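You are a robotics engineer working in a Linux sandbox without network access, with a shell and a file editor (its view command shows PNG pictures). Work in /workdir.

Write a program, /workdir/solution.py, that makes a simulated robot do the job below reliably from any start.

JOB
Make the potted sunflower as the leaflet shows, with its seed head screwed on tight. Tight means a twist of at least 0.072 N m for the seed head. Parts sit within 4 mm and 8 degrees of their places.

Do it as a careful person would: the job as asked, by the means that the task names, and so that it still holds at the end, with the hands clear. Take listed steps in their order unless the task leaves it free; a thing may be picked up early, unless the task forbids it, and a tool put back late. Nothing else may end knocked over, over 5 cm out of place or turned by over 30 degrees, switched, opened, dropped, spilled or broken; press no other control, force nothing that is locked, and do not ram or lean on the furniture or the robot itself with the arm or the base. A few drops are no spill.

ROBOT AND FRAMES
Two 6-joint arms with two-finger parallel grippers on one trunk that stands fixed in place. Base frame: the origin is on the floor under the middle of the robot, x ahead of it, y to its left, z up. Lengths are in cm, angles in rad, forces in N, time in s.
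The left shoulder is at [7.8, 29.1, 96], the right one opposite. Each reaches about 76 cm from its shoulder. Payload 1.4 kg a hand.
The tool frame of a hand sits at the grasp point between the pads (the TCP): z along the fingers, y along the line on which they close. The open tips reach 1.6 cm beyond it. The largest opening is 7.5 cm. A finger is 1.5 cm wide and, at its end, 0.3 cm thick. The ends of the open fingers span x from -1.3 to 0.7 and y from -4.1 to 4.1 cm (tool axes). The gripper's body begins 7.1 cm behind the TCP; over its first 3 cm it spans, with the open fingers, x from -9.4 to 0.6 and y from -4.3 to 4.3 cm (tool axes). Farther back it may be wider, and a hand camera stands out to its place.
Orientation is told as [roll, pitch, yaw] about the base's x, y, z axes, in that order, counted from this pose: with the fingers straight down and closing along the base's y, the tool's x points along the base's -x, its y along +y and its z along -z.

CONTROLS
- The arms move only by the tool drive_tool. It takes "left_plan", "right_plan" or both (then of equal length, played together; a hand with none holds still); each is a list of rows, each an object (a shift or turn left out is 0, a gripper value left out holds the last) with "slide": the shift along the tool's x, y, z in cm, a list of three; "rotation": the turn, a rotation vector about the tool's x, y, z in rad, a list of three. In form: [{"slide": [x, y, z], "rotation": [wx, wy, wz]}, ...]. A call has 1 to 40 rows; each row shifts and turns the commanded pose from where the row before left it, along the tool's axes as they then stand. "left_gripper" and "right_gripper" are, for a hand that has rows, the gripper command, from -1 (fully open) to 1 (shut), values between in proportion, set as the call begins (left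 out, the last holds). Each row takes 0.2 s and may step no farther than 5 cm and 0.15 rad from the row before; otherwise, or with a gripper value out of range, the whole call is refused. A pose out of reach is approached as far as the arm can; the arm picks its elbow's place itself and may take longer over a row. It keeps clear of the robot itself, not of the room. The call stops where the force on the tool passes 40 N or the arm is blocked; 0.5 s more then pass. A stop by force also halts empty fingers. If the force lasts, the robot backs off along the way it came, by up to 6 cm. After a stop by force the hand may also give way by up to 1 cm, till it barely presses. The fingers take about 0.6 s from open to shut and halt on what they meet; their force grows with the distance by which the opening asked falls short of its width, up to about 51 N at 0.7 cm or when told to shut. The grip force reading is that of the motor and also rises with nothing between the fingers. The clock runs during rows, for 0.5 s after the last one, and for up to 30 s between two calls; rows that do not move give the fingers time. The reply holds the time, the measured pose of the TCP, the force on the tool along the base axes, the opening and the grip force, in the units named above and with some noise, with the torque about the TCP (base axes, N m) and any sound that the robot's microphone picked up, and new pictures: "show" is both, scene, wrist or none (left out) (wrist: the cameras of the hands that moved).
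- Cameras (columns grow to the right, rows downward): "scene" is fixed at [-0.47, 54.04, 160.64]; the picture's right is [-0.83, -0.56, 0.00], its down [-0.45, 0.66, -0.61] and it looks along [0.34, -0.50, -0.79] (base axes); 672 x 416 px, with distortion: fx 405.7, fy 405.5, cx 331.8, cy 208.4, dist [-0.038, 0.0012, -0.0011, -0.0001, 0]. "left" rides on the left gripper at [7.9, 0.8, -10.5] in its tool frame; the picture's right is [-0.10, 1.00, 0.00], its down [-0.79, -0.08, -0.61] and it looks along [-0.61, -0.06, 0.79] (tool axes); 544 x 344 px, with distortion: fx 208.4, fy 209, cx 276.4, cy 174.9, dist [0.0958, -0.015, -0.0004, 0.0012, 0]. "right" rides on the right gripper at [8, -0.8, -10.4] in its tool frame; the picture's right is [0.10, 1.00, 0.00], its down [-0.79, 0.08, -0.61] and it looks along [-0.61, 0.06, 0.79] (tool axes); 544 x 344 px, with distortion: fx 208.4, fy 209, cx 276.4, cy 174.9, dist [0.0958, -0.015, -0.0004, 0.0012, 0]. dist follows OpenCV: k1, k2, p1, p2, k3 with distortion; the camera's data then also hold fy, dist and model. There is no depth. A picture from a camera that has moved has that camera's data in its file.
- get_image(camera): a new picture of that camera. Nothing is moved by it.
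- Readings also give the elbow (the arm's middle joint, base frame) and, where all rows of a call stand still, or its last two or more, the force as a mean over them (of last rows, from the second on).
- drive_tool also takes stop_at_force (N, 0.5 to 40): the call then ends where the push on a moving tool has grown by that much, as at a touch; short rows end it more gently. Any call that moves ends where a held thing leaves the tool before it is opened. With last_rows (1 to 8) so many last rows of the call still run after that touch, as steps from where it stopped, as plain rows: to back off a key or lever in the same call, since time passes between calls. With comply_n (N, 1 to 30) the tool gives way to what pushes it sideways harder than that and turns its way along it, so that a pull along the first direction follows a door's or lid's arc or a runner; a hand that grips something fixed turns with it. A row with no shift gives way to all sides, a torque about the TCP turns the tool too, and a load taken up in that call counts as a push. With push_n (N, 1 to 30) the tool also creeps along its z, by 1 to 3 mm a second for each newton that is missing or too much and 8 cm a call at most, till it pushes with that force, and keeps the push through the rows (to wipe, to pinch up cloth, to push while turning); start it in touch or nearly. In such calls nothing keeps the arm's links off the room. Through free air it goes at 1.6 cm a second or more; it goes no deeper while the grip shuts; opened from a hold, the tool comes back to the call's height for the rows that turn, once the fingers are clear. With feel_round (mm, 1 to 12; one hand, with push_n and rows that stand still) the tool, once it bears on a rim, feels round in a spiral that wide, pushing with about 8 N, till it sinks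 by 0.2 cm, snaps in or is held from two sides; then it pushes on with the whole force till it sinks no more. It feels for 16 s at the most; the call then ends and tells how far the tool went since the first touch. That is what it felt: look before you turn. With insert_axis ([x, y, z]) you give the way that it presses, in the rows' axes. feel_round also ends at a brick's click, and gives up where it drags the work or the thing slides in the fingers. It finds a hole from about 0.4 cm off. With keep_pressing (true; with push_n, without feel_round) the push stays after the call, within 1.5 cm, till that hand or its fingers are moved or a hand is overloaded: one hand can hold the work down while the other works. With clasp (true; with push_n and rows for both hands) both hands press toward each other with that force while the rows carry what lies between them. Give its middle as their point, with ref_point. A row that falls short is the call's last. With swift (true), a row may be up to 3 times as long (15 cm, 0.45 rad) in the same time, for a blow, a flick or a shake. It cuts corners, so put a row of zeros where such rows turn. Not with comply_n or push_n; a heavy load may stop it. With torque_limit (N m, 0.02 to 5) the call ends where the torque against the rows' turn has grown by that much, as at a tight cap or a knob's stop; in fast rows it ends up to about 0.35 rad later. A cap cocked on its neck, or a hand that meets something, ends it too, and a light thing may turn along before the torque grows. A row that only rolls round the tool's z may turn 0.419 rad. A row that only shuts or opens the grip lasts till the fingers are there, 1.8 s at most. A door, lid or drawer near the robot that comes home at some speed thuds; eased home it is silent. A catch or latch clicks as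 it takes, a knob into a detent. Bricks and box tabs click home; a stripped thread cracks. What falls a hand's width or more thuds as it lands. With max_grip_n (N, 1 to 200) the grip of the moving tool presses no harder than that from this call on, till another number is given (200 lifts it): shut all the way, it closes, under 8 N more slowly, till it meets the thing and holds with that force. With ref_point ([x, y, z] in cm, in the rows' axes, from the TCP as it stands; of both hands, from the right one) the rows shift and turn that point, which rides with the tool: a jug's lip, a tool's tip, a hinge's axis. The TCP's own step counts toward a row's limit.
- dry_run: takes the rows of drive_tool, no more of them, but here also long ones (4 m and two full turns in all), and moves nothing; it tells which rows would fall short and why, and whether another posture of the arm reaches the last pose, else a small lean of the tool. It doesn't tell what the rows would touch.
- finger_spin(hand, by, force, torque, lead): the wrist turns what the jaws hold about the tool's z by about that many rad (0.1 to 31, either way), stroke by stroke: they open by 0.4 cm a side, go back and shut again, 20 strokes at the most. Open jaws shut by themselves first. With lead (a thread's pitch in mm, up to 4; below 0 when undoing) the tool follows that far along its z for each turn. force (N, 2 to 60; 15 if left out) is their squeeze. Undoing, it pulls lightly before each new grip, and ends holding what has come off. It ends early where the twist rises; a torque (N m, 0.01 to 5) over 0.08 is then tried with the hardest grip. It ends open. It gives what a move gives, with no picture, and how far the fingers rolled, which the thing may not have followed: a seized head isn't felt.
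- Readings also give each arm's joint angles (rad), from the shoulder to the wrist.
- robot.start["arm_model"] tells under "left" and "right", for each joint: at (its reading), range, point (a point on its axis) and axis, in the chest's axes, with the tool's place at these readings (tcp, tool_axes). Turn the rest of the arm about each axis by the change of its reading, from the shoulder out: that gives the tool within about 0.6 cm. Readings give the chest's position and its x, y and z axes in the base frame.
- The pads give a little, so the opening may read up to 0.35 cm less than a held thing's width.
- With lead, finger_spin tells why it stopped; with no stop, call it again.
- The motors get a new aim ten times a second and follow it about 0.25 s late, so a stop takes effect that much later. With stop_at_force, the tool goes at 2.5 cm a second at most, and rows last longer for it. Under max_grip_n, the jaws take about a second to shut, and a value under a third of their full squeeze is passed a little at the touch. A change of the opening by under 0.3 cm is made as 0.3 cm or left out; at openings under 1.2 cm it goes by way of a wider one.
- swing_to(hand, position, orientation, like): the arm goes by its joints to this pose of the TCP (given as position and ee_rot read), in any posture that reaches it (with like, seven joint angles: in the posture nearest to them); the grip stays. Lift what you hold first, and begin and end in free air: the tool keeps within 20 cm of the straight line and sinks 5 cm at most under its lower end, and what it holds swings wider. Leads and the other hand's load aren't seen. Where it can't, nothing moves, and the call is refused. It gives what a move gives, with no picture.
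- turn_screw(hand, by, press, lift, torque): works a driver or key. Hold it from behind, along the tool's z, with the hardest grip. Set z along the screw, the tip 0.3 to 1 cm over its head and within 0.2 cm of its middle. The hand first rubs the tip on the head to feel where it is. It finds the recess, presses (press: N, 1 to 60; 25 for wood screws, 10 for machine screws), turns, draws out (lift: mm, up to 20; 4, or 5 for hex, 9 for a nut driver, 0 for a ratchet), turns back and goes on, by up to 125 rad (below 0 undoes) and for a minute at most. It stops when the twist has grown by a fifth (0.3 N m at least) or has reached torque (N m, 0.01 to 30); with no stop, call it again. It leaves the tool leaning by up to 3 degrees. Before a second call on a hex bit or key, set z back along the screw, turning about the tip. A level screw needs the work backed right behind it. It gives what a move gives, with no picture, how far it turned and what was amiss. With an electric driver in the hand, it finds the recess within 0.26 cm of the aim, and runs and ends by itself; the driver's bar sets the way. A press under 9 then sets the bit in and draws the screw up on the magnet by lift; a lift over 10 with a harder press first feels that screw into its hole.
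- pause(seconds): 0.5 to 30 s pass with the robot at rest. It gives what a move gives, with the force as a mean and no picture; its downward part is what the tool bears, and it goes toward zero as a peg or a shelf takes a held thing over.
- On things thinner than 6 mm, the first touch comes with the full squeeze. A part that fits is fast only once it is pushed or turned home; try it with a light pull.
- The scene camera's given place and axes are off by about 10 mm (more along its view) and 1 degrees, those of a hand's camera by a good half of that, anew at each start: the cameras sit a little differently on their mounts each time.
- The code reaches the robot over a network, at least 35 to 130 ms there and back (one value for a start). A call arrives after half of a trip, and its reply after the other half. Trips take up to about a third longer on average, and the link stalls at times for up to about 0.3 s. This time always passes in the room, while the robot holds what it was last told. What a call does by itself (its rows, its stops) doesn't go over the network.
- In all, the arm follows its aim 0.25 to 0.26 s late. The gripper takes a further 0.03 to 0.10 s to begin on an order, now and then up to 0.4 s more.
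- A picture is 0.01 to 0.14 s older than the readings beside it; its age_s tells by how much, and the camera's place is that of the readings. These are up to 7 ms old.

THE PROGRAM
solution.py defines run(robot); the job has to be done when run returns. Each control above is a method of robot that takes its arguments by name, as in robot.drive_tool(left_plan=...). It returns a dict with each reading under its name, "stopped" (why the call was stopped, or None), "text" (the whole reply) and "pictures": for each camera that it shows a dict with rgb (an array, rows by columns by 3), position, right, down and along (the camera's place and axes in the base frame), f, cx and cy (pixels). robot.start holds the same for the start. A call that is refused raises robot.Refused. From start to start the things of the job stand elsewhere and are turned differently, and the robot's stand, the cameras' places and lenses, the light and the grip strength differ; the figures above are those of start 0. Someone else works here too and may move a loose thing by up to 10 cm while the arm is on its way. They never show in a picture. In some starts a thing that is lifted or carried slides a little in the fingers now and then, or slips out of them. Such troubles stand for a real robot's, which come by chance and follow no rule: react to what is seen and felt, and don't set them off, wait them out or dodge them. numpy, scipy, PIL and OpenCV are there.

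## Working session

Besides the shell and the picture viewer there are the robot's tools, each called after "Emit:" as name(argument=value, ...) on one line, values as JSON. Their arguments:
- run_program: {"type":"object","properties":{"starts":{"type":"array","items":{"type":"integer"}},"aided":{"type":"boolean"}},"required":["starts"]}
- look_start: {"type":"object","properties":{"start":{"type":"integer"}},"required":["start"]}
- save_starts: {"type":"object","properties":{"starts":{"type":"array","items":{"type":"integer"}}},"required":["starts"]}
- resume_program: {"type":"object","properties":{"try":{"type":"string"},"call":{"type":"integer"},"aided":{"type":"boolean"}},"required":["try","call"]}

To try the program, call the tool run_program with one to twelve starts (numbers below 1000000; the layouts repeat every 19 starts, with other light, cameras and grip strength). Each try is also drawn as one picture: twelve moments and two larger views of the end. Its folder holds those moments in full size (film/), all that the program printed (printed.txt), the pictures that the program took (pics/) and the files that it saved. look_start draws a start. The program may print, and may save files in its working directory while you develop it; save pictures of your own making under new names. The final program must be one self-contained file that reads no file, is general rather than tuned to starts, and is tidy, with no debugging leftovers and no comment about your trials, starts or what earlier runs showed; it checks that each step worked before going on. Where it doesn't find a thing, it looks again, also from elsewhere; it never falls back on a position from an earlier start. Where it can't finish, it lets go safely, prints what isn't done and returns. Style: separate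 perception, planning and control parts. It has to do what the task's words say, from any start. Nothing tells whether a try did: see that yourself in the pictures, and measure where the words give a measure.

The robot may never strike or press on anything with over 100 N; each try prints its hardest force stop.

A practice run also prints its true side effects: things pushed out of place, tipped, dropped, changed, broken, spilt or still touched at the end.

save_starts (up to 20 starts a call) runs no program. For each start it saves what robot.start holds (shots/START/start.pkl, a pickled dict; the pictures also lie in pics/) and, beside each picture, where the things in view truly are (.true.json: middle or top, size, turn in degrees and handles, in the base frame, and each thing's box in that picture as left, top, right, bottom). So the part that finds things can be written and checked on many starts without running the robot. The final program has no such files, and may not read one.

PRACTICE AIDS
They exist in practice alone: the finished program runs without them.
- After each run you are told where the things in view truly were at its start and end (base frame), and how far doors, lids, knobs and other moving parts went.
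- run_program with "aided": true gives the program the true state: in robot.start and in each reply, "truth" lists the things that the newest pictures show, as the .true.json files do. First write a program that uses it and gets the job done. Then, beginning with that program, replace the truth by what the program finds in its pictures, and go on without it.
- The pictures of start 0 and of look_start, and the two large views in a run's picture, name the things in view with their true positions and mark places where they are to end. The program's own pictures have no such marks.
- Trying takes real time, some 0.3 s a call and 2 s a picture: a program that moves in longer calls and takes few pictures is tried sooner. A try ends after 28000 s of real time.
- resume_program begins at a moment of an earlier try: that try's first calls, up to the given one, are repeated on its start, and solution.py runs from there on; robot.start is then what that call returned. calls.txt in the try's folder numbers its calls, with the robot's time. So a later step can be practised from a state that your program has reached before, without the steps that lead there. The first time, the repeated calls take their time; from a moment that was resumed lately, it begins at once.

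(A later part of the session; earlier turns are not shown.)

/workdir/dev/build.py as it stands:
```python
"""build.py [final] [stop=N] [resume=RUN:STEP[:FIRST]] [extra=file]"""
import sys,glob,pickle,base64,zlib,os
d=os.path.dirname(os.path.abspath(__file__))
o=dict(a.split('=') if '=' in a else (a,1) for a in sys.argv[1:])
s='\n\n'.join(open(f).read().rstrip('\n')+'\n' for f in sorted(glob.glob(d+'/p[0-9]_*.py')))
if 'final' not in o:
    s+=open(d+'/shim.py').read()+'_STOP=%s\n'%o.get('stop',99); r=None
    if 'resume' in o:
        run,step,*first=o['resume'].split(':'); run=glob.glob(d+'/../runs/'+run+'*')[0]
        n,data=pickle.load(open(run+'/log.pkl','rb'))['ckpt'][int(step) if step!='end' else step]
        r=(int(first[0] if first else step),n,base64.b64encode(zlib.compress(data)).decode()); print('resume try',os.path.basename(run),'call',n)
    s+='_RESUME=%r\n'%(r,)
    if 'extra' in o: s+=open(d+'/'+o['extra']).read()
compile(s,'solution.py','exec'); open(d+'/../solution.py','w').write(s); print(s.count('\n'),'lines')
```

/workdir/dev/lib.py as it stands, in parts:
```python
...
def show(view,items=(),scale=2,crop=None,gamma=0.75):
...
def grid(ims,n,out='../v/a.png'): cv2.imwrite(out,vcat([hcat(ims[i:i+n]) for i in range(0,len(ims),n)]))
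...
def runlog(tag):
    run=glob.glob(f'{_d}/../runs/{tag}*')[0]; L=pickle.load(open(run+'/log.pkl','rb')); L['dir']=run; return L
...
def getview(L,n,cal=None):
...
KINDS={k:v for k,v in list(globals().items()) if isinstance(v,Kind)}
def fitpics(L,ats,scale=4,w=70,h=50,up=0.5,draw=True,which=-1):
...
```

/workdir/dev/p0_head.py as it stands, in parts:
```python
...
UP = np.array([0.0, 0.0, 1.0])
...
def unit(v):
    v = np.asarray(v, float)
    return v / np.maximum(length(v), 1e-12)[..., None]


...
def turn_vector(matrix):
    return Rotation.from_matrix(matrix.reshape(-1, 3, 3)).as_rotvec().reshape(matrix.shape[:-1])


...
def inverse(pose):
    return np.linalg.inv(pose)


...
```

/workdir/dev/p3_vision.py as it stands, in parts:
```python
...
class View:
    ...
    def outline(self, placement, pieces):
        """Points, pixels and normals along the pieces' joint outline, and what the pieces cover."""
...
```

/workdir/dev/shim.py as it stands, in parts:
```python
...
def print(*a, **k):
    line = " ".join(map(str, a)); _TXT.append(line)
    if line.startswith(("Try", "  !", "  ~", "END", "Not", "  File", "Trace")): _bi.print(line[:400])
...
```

View /workdir/v/a.png

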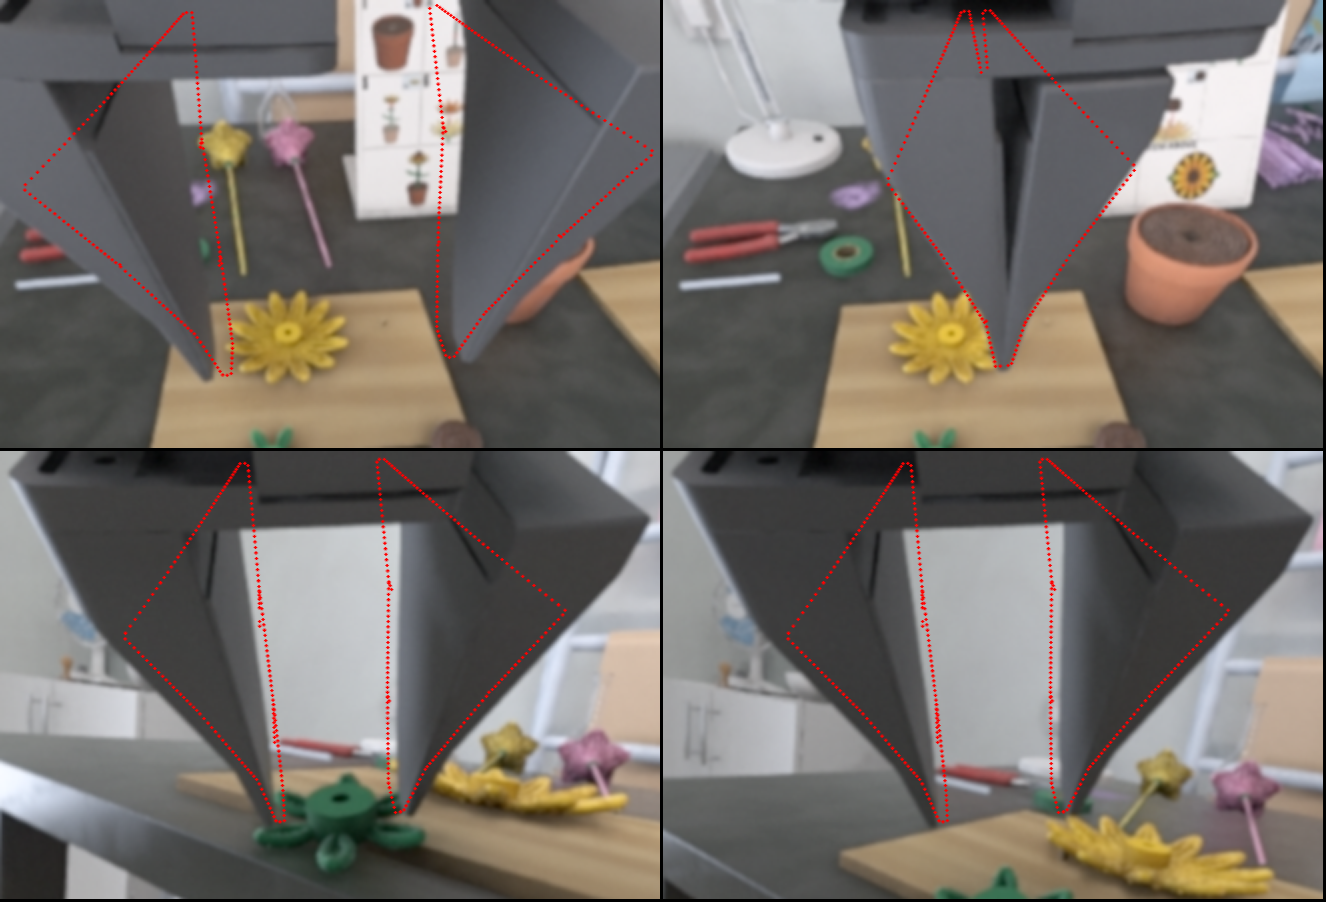

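```bash
cd /workdir/runs; sed -n '/step 5/,/Traceback/p' 028_start12/out.txt | cut -c1-130 | head -14; grep -B4 -A3 "Trying again: there is no\|seed head is not" 028_start8/out.txt | cut -c1-130; grep -B14 "round the seed" 028_start17/out.txt | cut -c1-130; grep -B5 -A4 "the plant, or" 028_start18/out.txt | cut -c1-130;  cd ../dev; cat > t.py <<'E'
from lib import *
L=runlog('028_start12')
ats=[f['at'] for f in L['fits'] if f['at']>304 and list(f['found'])==['SEED_HEAD'] and len(f['views'])==1]
for f in L['fits']:
    if f['at'] in ats[:4]: print(f['at'],f['things']['SEED_HEAD'][0][:3,2:].T.ravel(),f['found']['SEED_HEAD'][0][:3,2:].T.ravel(),f['per'])
ims=fitpics(L,ats[:2],scale=4,w=55,h=45)
ims+=fitpics(L,ats[:1],scale=4,w=55,h=45,draw=False)
grid(ims,3)
E
python3 t.py
```

```text
step 5 done: call 304 clock [472.1] cpu 5
take seed head right 0.6
line 307 [0.79 0.99] 4.34 [ 0.1  -0.18  0.03]
line 309 [-0.13  0.08] 0.28 [ 0.09 -0.14  0.03]
line 311 [0.07 0.03] 1.6 [ 0.05 -0.05  0.02]
Trying again: the seed head is not where it was.
search pot [([40.5, 0.9, 74.9], 0.01, 0.76)]
search seed head [([27.5, 20.0, 75.5], 0.32, 0.89), ([43.4, 6.3, 74.7], 0.24, 0.22), ([43.0, 6.3, 75.0], 0.08, 0.2)]
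take seed head right 0.6
line 338 [0.42 1.18] 4.64 [ 0.14 -0.17  0.07]
Trying again: the seed head is not where it was.
search pot [([40.5, 0.9, 74.9], 0.01, 0.76)]
search seed head [([27.5, 20.0, 75.4], 0.17, 0.95), ([42.0, 3.3, 76.9], 0.21, 0.26), ([41.9, 3.3, 76.9], 0.23, 0.23)]
take seed head right 0.5
dip 19.6 [ 0.03 -0.   18.82] [-0.7 -0.6  0. ]
check small petal ring 0.0 0.0
step 5 done: call 348 clock [525.0] cpu 5
take seed head right 0.6
Trying again: there is no clear way for the right arm.
search pot [([34.3, -6.5, 74.9], 0.0, 0.8)]
search seed head [([26.2, 14.5, 75.5], 0.42, 0.85), ([53.2, 48.9, 75.7], 0.67, 0.4), ([52.9, 47.5, 75.2], 0.18, 0.33)]
take seed head right 0.6
Trying again: the seed head is not where it was.
search pot [([34.3, -6.5, 74.9], 0.0, 0.81)]
search seed head [([35.2, 17.8, 75.6], 0.4, 0.94), ([53.2, 49.1, 75.7], 0.76, 0.63), ([53.2, 48.7, 75.7], 0.8, 0.51)]
take seed head left 0.4
step 5 done: call 450 clock [722.7] cpu 5
take seed head left 0.6
line 453 [ 0.98 -0.34] 4.37 [ 0.12 -0.16 -0.01]
line 455 [0.12 0.14] 0.34 [ 0.06 -0.1   0.  ]
line 457 [-0.01  0.04] 0.41 [ 0.05 -0.08  0.01]
line 460 [-0.04  0.02] 0.38 [ 0.03 -0.08  0.01]
line 463 [0.04 0.09] 0.46 [ 0.05 -0.1  -0.01]
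line 466 [-0.08  0.05] 0.38 [ 0.06 -0.1   0.  ]
line 469 [0.03 0.1 ] 0.44 [ 0.04 -0.1  -0.  ]
line 472 [0.02 0.07] 0.4 [ 0.07 -0.11 -0.02]
line 475 [-0.05  0.04] 0.37 [ 0.03 -0.09 -0.02]
line 478 [0.   0.06] 0.38 [ 0.04 -0.1  -0.02]
line 481 [0.1  0.08] 0.4 [ 0.03 -0.12 -0.04]
line 484 [0.01 0.04] 0.33 [ 0.05 -0.11 -0.06]
Trying again: the fingers could not be brought round the seed head.
line 241 [-0.07  0.13] 1.66 [-0.    0.02 -0.01]
line 243 [0.09 0.06] 0.95 [-0.01 -0.   -0.01]
  pick 11 [ 0.01 -0.39  0.12] [-1.4  0.2  4.9]
  corner [-0.2   0.06  0.7 ] 2.23
  wide 253 0.36 0.37
Trying again: the plant, or what is held, is not where it should be.
search pot [([40.7, -0.0, 74.7], 0.01, 0.8), ([48.6, 2.2, 75.0], 0.0, 0.03)]
line 273 [-0.74  0.02] 2.0 [ 0.03  0.04 -0.  ]
line 276 [-0.14 -0.11] 1.4 [-0.  0.  0.]
line 279 [-0.23 -0.03] 0.74 [-0.01 -0.01  0.  ]
307 [-0.036  0.18   0.983 27.473 20.088 75.388] [-0.218  0.079  0.973 27.674 19.866 75.264] {'SEED_HEAD': [(45, 60)]}
309 [-0.218  0.079  0.973 27.674 19.866 75.264] [-0.343  0.004  0.939 27.623 19.952 75.334] {'SEED_HEAD': [(29, 64)]}
311 [-0.343  0.004  0.939 27.623 19.952 75.334] [-0.392 -0.052  0.918 27.728 20.114 75.336] {'SEED_HEAD': [(34, 66)]}
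314 [-0.392 -0.052  0.918 27.728 20.114 75.336] [-0.439  0.117  0.891 28.059 19.945 75.066] {'SEED_HEAD': [(22, 63)]}
```

```bash
cd /workdir/dev; cat > t.py <<'E'
from lib import *
ims=[]
for tag,ats in (('028_start12',(307,309)),('028_start17',(453,460))):
    L=runlog(tag)
    ims+=fitpics(L,ats,scale=5,w=38,h=30,up=0.9)
    ims+=fitpics(L,ats,scale=5,w=38,h=30,up=0.9,draw=False)
L=runlog('028_start18')
ims+=fitpics(L,(253,),scale=3,w=63,h=50,up=0.5)
print([f['per'] for f in L['fits'] if f['at']==253])
grid(ims,4)
E
python3 t.py
```

```text
[{'POT': [(33, 36), (0, 0)], 'STEM': [(20, 38), (36, 55)], 'LEAVES': [(74, 93), (3, 54)], 'CALYX': [(113, 123), (77, 94)]}, {'POT': [(32, 35), (0, 0)], 'STEM': [(21, 38), (35, 54)], 'LEAVES': [(71, 95), (3, 49)], 'CALYX': [(118, 126), (76, 96)]}, {'POT': [(33, 36), (0, 0)], 'STEM': [(20, 38), (34, 53)], 'LEAVES': [(73, 97), (2, 49)], 'CALYX': [(115, 124), (73, 95)]}, {'POT': [(4, 13), (0, 0)], 'STEM': [(18, 38), (35, 55)], 'LEAVES': [(6, 126), (1, 21)], 'CALYX': [(117, 129), (65, 87)]}, {'POT': [(6, 22), (0, 0)], 'STEM': [(17, 38), (35, 54)], 'LEAVES': [(1, 114), (2, 23)], 'CALYX': [(118, 128), (64, 86)]}, {'POT': [(24, 39), (0, 0)], 'STEM': [(14, 34), (34, 54)], 'LEAVES': [(7, 87), (8, 48)], 'CALYX': [(113, 124), (77, 97)]}, {'POT': [(33, 44), (0, 0)], 'STEM': [(17, 35), (34, 54)], 'LEAVES': [(14, 78), (2, 56)], 'CALYX': [(113, 123), (78, 94)]}, {'POT': [(33, 42), (0, 0)], 'STEM': [(19, 36), (35, 55)], 'LEAVES': [(16, 73), (2, 53)], 'CALYX': [(117, 125), (76, 96)]}, {'POT': [(32, 36), (0, 0)], 'STEM': [(19, 37), (36, 54)], 'LEAVES': [(74, 94), (2, 53)], 'CALYX': [(113, 123), (80, 95)]}]
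```

View /workdir/v/a.png

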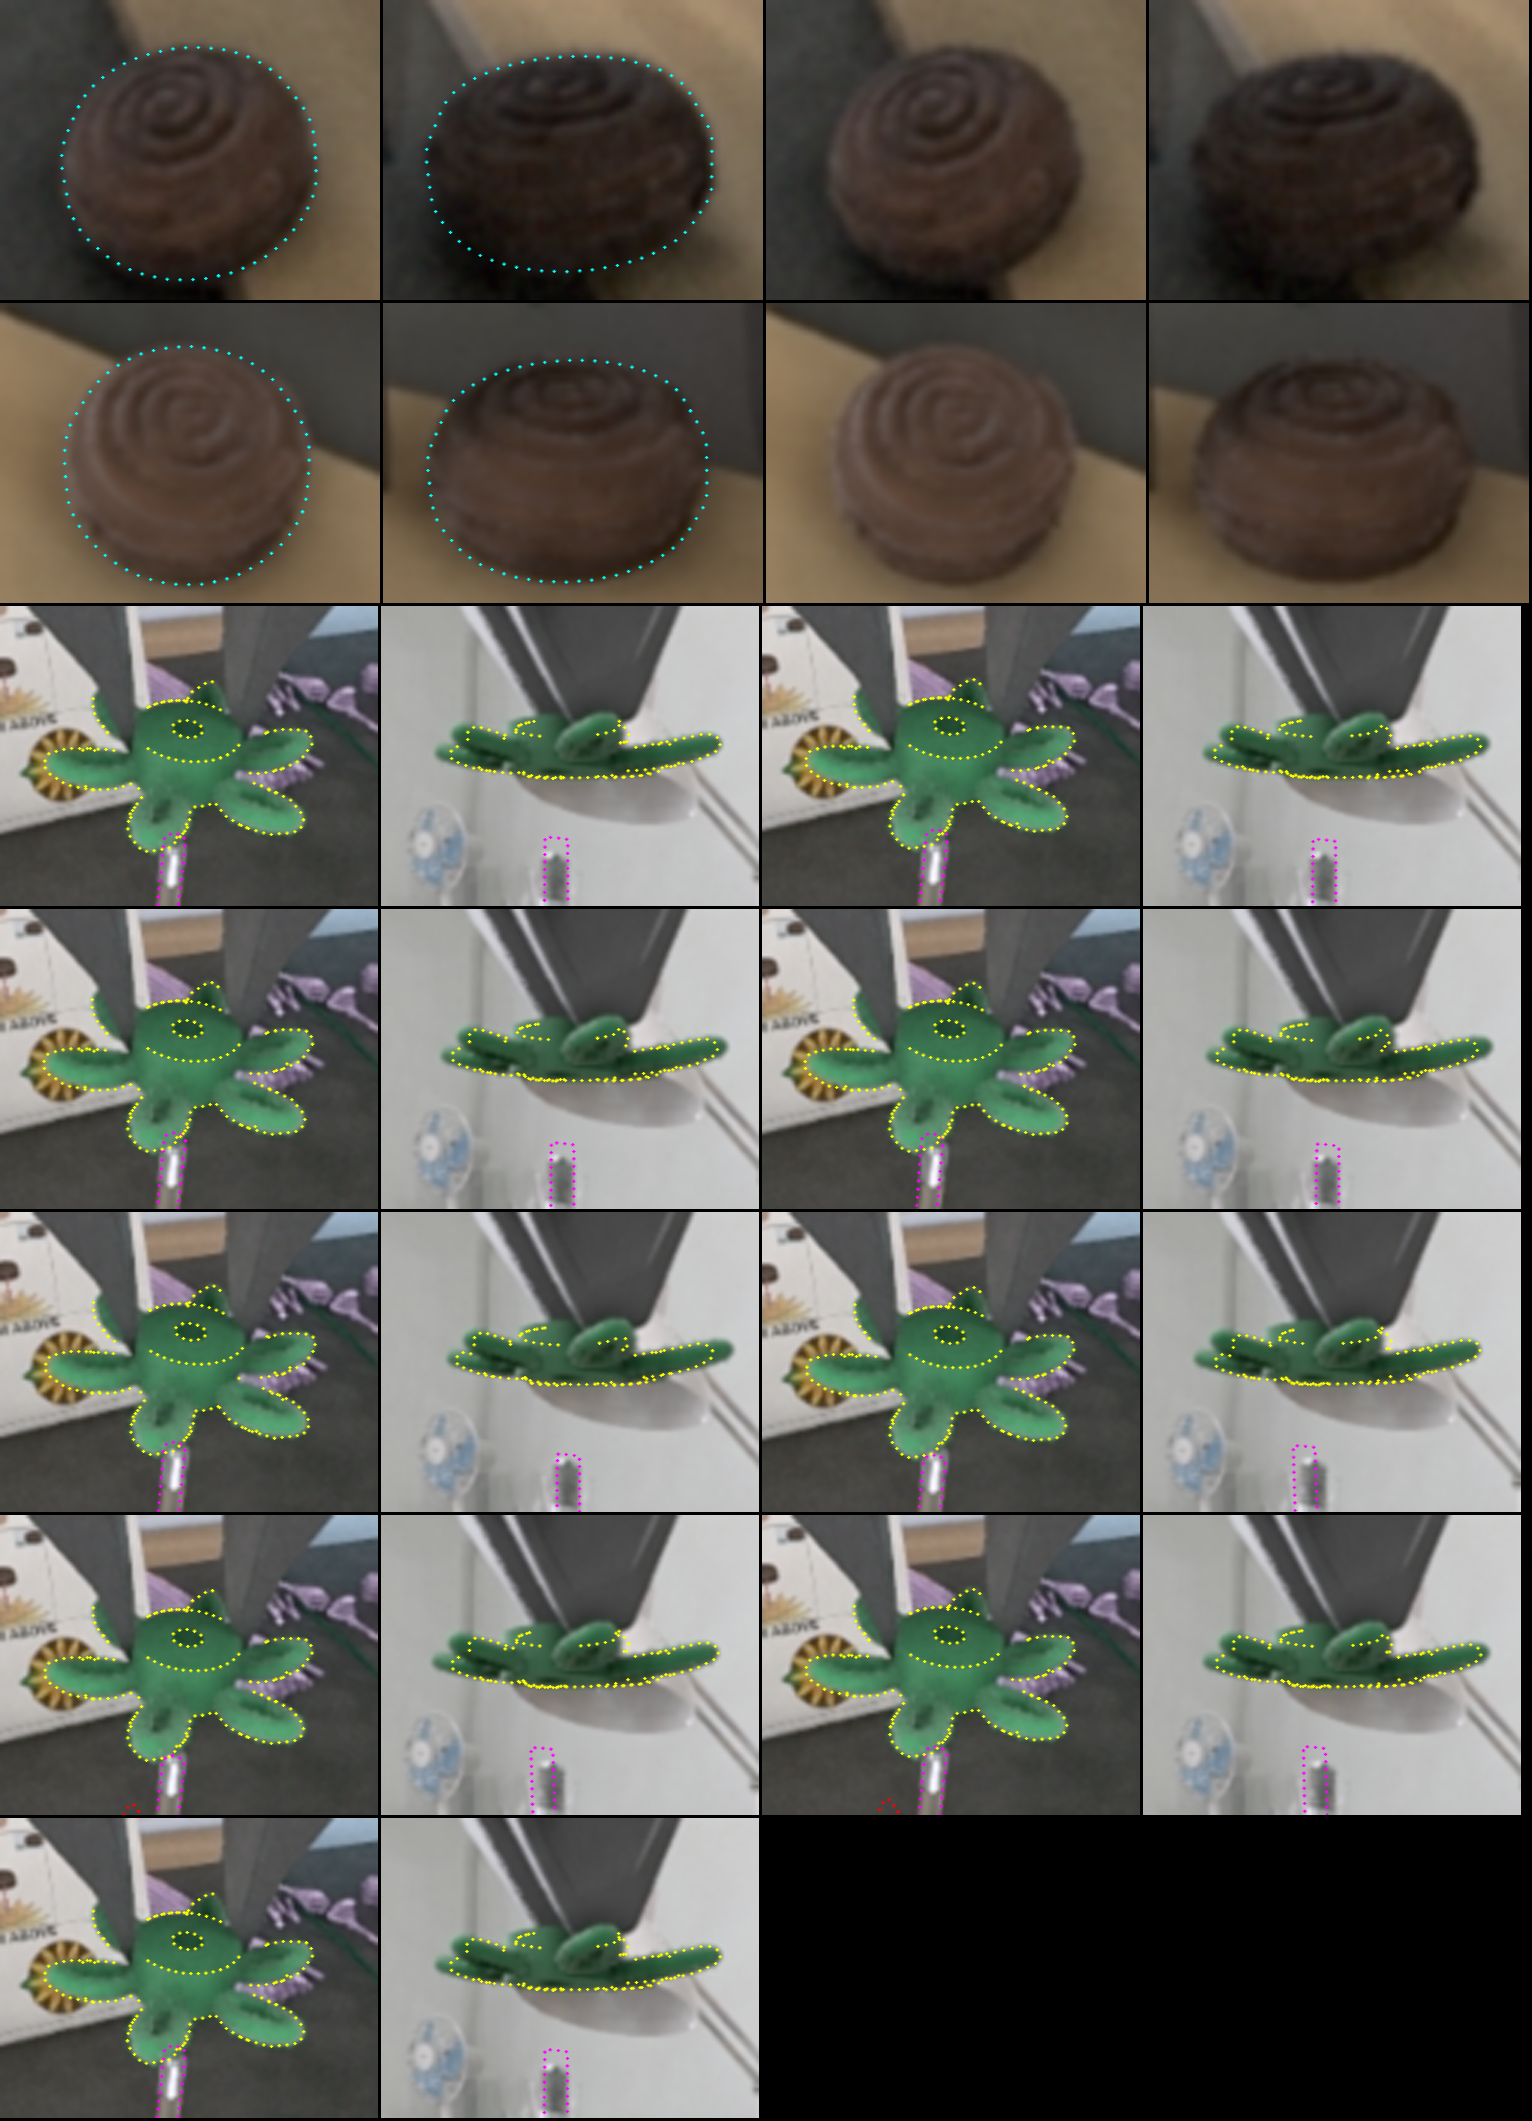

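```bash
cd /workdir/dev; cat > t.py <<'E'
from lib import *
L=runlog('028_start18'); f=[f for f in L['fits'] if f['at']==253][0]; ims=[]
for n,cam in zip(f['views'],f['cams']):
    v=getview(L,n); it=[]
    for (k,(P,C,s)),col in zip(f['found'].items(),((255,255,0),(255,0,255),(0,0,255),(0,255,255))):
        for c in KINDS[k].contours: it.append((v.outline(inverse(cam)@P,c.pieces)[1],col))
    ims.append(show(v,it,1.6,(100,0,444,344)))
grid(ims,2)
print([turn_vector(c[:3,:3]@d[:3,:3].T) for c,d in zip(f['cams'],f['cameras'])])
for d in sorted(glob.glob('../runs/02[4-8]*')):
    L=runlog(os.path.basename(d)); r=[]
    for f in L['fits']:
        if list(f['found'])==['SEED_HEAD'] and len(f['views'])==1:
            P=f['found']['SEED_HEAD'][0]; los=unit((P[:3,3]-f['cams'][0][:3,3])*[1,1,0]); r.append((round(P[:3,2]@los,2),round(P[:3,2]@np.cross(UP,los),2),round(f['found']['SEED_HEAD'][2],2)))
    if r: print(os.path.basename(d),' '.join('%.2f,%.2f,%.2f|'%x for x in r[:7]))
E
python3 t.py
```

```text
[array([-0.008, -0.001, -0.001]), array([0., 0., 0.])]
024_start3 -0.02,-0.00,0.86| -0.01,-0.01,0.84| -0.04,0.00,0.59| -0.03,-0.06,0.78|
025_start3 0.01,0.01,0.90| -0.02,0.00,0.92| -0.03,-0.00,0.96| -0.04,-0.00,0.92| -0.04,-0.01,0.86|
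026_start0 -0.02,0.01,0.99| -0.02,0.01,0.93| -0.02,-0.01,0.89| -0.02,0.01,0.90| -0.03,0.01,0.84| -0.03,0.00,0.85| -0.03,0.01,0.93|
026_start2 0.18,-0.09,0.61| 0.19,-0.11,0.59| 0.19,-0.09,0.67| 0.22,-0.09,0.62| 0.20,-0.11,0.65| 0.19,-0.11,0.64| 0.15,-0.05,0.45|
026_start3 -0.02,0.03,0.92| -0.03,0.00,0.90| -0.03,0.01,0.93| -0.03,0.01,0.97| -0.02,0.00,0.86|
028_start1 0.12,0.06,0.87| 0.03,0.02,0.71| 0.04,0.03,0.72| 0.06,0.04,0.69| 0.02,0.03,0.74| 0.02,0.02,0.63| 0.03,0.04,0.67|
028_start12 -0.03,0.23,0.75| -0.15,0.31,0.45| -0.22,0.33,0.51| -0.10,0.44,0.36| 0.04,0.27,0.86| 0.24,0.36,0.23| 0.03,0.37,0.69|
028_start17 0.12,0.06,0.87| 0.03,0.02,0.71| 0.04,0.03,0.72| 0.06,0.04,0.69| 0.02,0.03,0.74| 0.02,0.02,0.63| 0.03,0.04,0.67|
028_start18 0.04,-0.02,0.82| -0.03,-0.00,0.69| -0.03,-0.01,0.77| -0.05,-0.02,0.65| -0.04,-0.01,0.77| -0.03,-0.01,0.80| -0.04,-0.02,0.65|
028_start8 0.40,-0.00,0.00| -0.04,-0.01,0.95| -0.03,-0.02,0.98| -0.02,-0.02,0.88| -0.02,-0.03,0.89| -0.03,-0.01,0.91|
```

View /workdir/v/a.png

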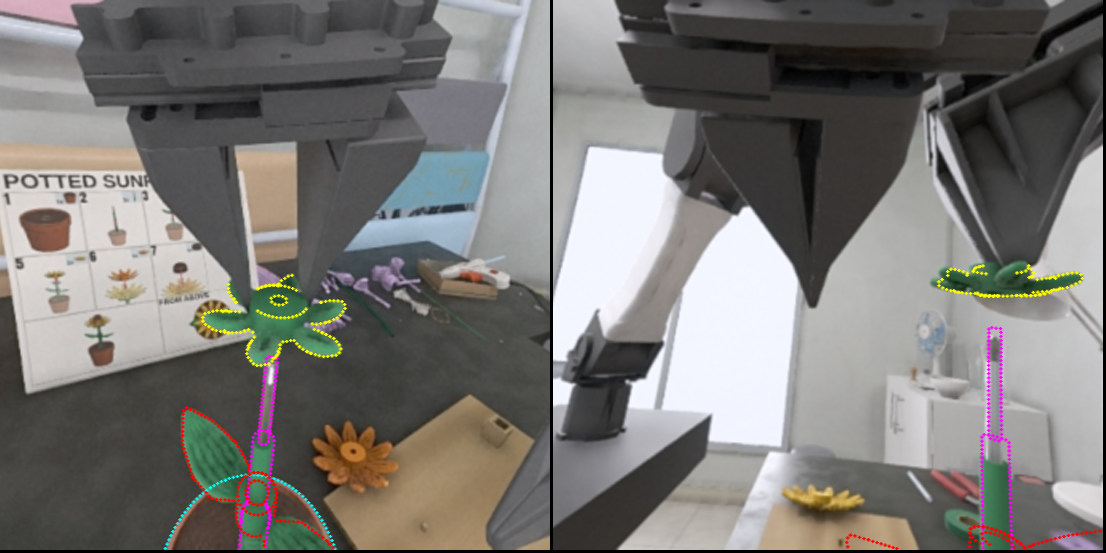

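```bash
cd /workdir/dev && wc -l p*.py shim.py lib.py build.py && cat p0_head.py p2_shapes.py
```

```text
   169 p0_head.py
    37 p2_shapes.py
   189 p3_vision.py
   266 p4_scene.py
   259 p5_control.py
   431 p6_plan.py
   237 p7_hands.py
   341 p8_job.py
    84 shim.py
   106 lib.py
    14 build.py
  2133 total
"""Builds the potted sunflower: stem, leaf pair, calyx, large ring, small ring, seed head.

Lengths are in cm and angles in rad, in the robot's base frame.  The file's parts are geometry,
shapes, perception (pictures to poses), control (moving the arms), planning (poses that are in
reach and clear of things) and the job itself.
"""
from dataclasses import dataclass
from itertools import product

import cv2
import numpy as np
from scipy.linalg import block_diag
from scipy.spatial.distance import cdist
from scipy.spatial.transform import Rotation


class Trouble(Exception):
    """A step of the job went wrong."""


# =============================================================================== geometry

UP = np.array([0.0, 0.0, 1.0])
FINGERS_DOWN = np.diag([-1.0, 1.0, -1.0])


def length(v):
    return np.linalg.norm(v, axis=-1)


def unit(v):
    v = np.asarray(v, float)
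    return v / np.maximum(length(v), 1e-12)[..., None]


def wrap(angle, period=2 * np.pi):
    return (angle + period / 2) % period - period / 2


def level(heading):
    """The horizontal unit vector(s) with this heading."""
    return np.stack([np.cos(heading), np.sin(heading), np.zeros_like(heading)], axis=-1)


def heading_of(v):
    return np.arctan2(v[..., 1], v[..., 0])


def yaw_of(pose):
    return heading_of(pose[..., :3, 0])


def angle_between(a, b):
    return np.arctan2(length(np.cross(a, b)), np.sum(np.multiply(a, b), axis=-1))


def turn(vector):
    return Rotation.from_rotvec(vector).as_matrix()


def turn_vector(matrix):
    return Rotation.from_matrix(matrix.reshape(-1, 3, 3)).as_rotvec().reshape(matrix.shape[:-1])


def turn_onto(a, b):
    """The smallest rotation that takes direction a to direction b."""
    return turn(unit(np.cross(a, b)) * angle_between(a, b))


def frame(rotation=np.eye(3), origin=(0.0, 0.0, 0.0)):
    """A 4 x 4 pose from its axes and origin."""
    pose = np.eye(4)
    pose[:3, :3], pose[:3, 3] = rotation, origin
    return pose


def inverse(pose):
    return np.linalg.inv(pose)


def apply(pose, points):
    return np.asarray(points) @ np.swapaxes(pose[..., :3, :3], -1, -2) + (
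        pose[..., None, :3, 3] if pose.ndim > 2 else pose[:3, 3])


def shifted(pose, shift):
    return frame(origin=shift) @ pose


def turned_about(pose, point, rotation):
    return frame(rotation, point - rotation @ point) @ pose


def upright(point, yaw=0.0):
    return frame(turn(UP * yaw), point)


def hand_frame(point, heading, pitch, roll=0.0):
    """A tool pose whose fingers are lifted from straight down by pitch, toward heading."""
    return frame(turn(UP * heading) @ turn([0, -pitch, 0]) @ FINGERS_DOWN @ turn(UP * roll), point)


def between(a, b, step=1.0, angle_step=0.06):
    """Poses along the straight way from a to b, without a and with b."""
    swing = turn_vector(b[:3, :3] @ a[:3, :3].T)
    shift = b[:3, 3] - a[:3, 3]
    count = max(1, int(np.ceil(max(length(shift) / step, length(swing) / angle_step))))
    return np.array([frame(turn(swing * s) @ a[:3, :3], a[:3, 3] + shift * s)
                     for s in np.arange(1, count + 1) / count])


class Chain:
    """The six turning joints of one arm, as the robot's arm model gives them."""

    JOINTS = [0, 1, 3, 4, 5, 6]

    def __init__(self, start, name):
        model = start["arm_model"][name]
        chest = frame(np.transpose(start["chest axes"]), start["chest position"])
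        self.rest = np.array(model["at"])[self.JOINTS]
        self.low, self.high = np.array(model["range"])[self.JOINTS].T
        self.points = apply(chest, np.array(model["point"])[self.JOINTS])
        self.axes = unit(np.array(model["axis"])[self.JOINTS] @ chest[:3, :3].T)
        self.cross = np.cross(np.eye(3), self.axes[:, None, :])
        tool = chest @ frame(np.transpose(model["tool_axes"]), model["tcp"])
        self.tool = frame(turn(turn_vector(tool[:3, :3])), tool[:3, 3])

    def links(self, q):
        """Tool poses and the joints' points and axes for joint angles of shape (..., 6)."""
        q = np.asarray(q, float)
        pose = np.broadcast_to(np.eye(4), q.shape[:-1] + (4, 4))
        points, axes = [], []
        for j, (point, axis, cross) in enumerate(zip(self.points, self.axes, self.cross)):
            points.append(pose[..., :3, :3] @ point + pose[..., :3, 3])
            axes.append(pose[..., :3, :3] @ axis)
            angle = (q[..., j] - self.rest[j])[..., None, None]
            rotation = np.eye(3) + np.sin(angle) * cross + (1 - np.cos(angle)) * (cross @ cross)
            joint = np.zeros(pose.shape)
            joint[..., :3, :3], joint[..., :3, 3], joint[..., 3, 3] = rotation, point - rotation @ point, 1
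            pose = pose @ joint
        return pose @ self.tool, np.stack(points, -2), np.stack(axes, -2)

    def forward(self, q):
        return self.links(q)[0]

    def linearised(self, q, goal):
        """The tool's miss of goal (shift, turn) and its Jacobian."""
        pose, points, axes = self.links(q)
        tip = pose[..., :3, 3]
        swing = turn_vector(goal[..., :3, :3] @ np.swapaxes(pose[..., :3, :3], -1, -2))
        jacobian = np.concatenate([np.cross(axes, tip[..., None, :] - points), axes], -1)
        return np.concatenate([goal[..., :3, 3] - tip, swing], -1), np.swapaxes(jacobian, -1, -2)

    def solve(self, goal, seed, low, high):
        """Joint angles within low and high for poses of shape (..., 4, 4), and which arrive."""
        scale = np.array([1, 1, 1, 20, 20, 20.0])
        q = np.broadcast_to(seed, goal.shape[:-2] + (6,))
        for _ in range(40):
            miss, jacobian = self.linearised(q, goal)
            miss, jacobian = miss * scale, jacobian * scale[:, None]
            if np.all(length(miss) < 0.002):
                break
            back = np.swapaxes(jacobian, -1, -2)
            step = np.linalg.solve(back @ jacobian + 0.3 * np.eye(6), back @ miss[..., None])[..., 0]
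            step /= np.maximum(1, np.abs(step).max(-1, keepdims=True) / 0.3)
            q = np.clip(q + step, low, high)
        return q, length(miss) < 0.05


# ================================================================================= shapes
# A shape is a list of convex pieces, each given by its corner points.


def box(xs, ys, zs):
    return np.array([[x, y, z] for x in xs for y in ys for z in zs], float)


def lathed(*profile, sides=36):
    """A round piece about z from (radius, height) pairs."""
    circle = level(np.linspace(0, 2 * np.pi, sides, endpoint=False))
    return np.vstack([radius * circle + height * UP for radius, height in profile])


def petals(count, strand, *stations):
    """A ring of petals bent from a round strand; stations are (radius, half width, height)."""
    ball = strand * lathed((0.0, -1), (0.7, -0.7), (1, 0), (0.7, 0.7), (0.0, 1), sides=8)
    ribs = [np.vstack([ball + [radius, side * width, height] for side in (-1, 1)])
            for radius, width, height in stations]
    middle = len(ribs) // 2
    halves = [np.vstack(ribs[:middle + 1]), np.vstack(ribs[middle:])]
    return [half @ turn(UP * 2 * np.pi * k / count) for k in range(count) for half in halves]


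def fingers(opening):
    """Both fingers in the tool frame, from cross-sections (z, back x, front x, inner y, outer y)."""
    sections = ((1.6, 0.6, -0.69, 0.0, 0.27), (-0.8, 0.7, -2.8, 0.07, 0.59),
                (-3.6, 0.7, -5.0, 0.17, 1.66), (-5.6, 0.7, -9.0, 0.23, 2.6))
    ribs = [np.array([[back, inner, z], [back, outer, z], [front, inner, z], [front, inner + 0.25, z]])
            for z, back, front, inner, outer in sections]
    return [(np.vstack(pair) + [0, opening / 2, 0]) * [1, side, 1]
            for side in (1, -1) for pair in zip(ribs, ribs[1:])]


PALM = box((0.9, -9.4), (-7.0, 7.0), (-5.0, -7.0))
HAND_BODY = [box((0.6, -9.4), (-4.3, 4.3), (-6.0, -10.0)), box((-1.0, -8.0), (-3.5, 3.5), (-10.0, -25.0)),
             box((6.5, 9.5), (-2.0, 2.0), (-10.0, -13.0))]
```

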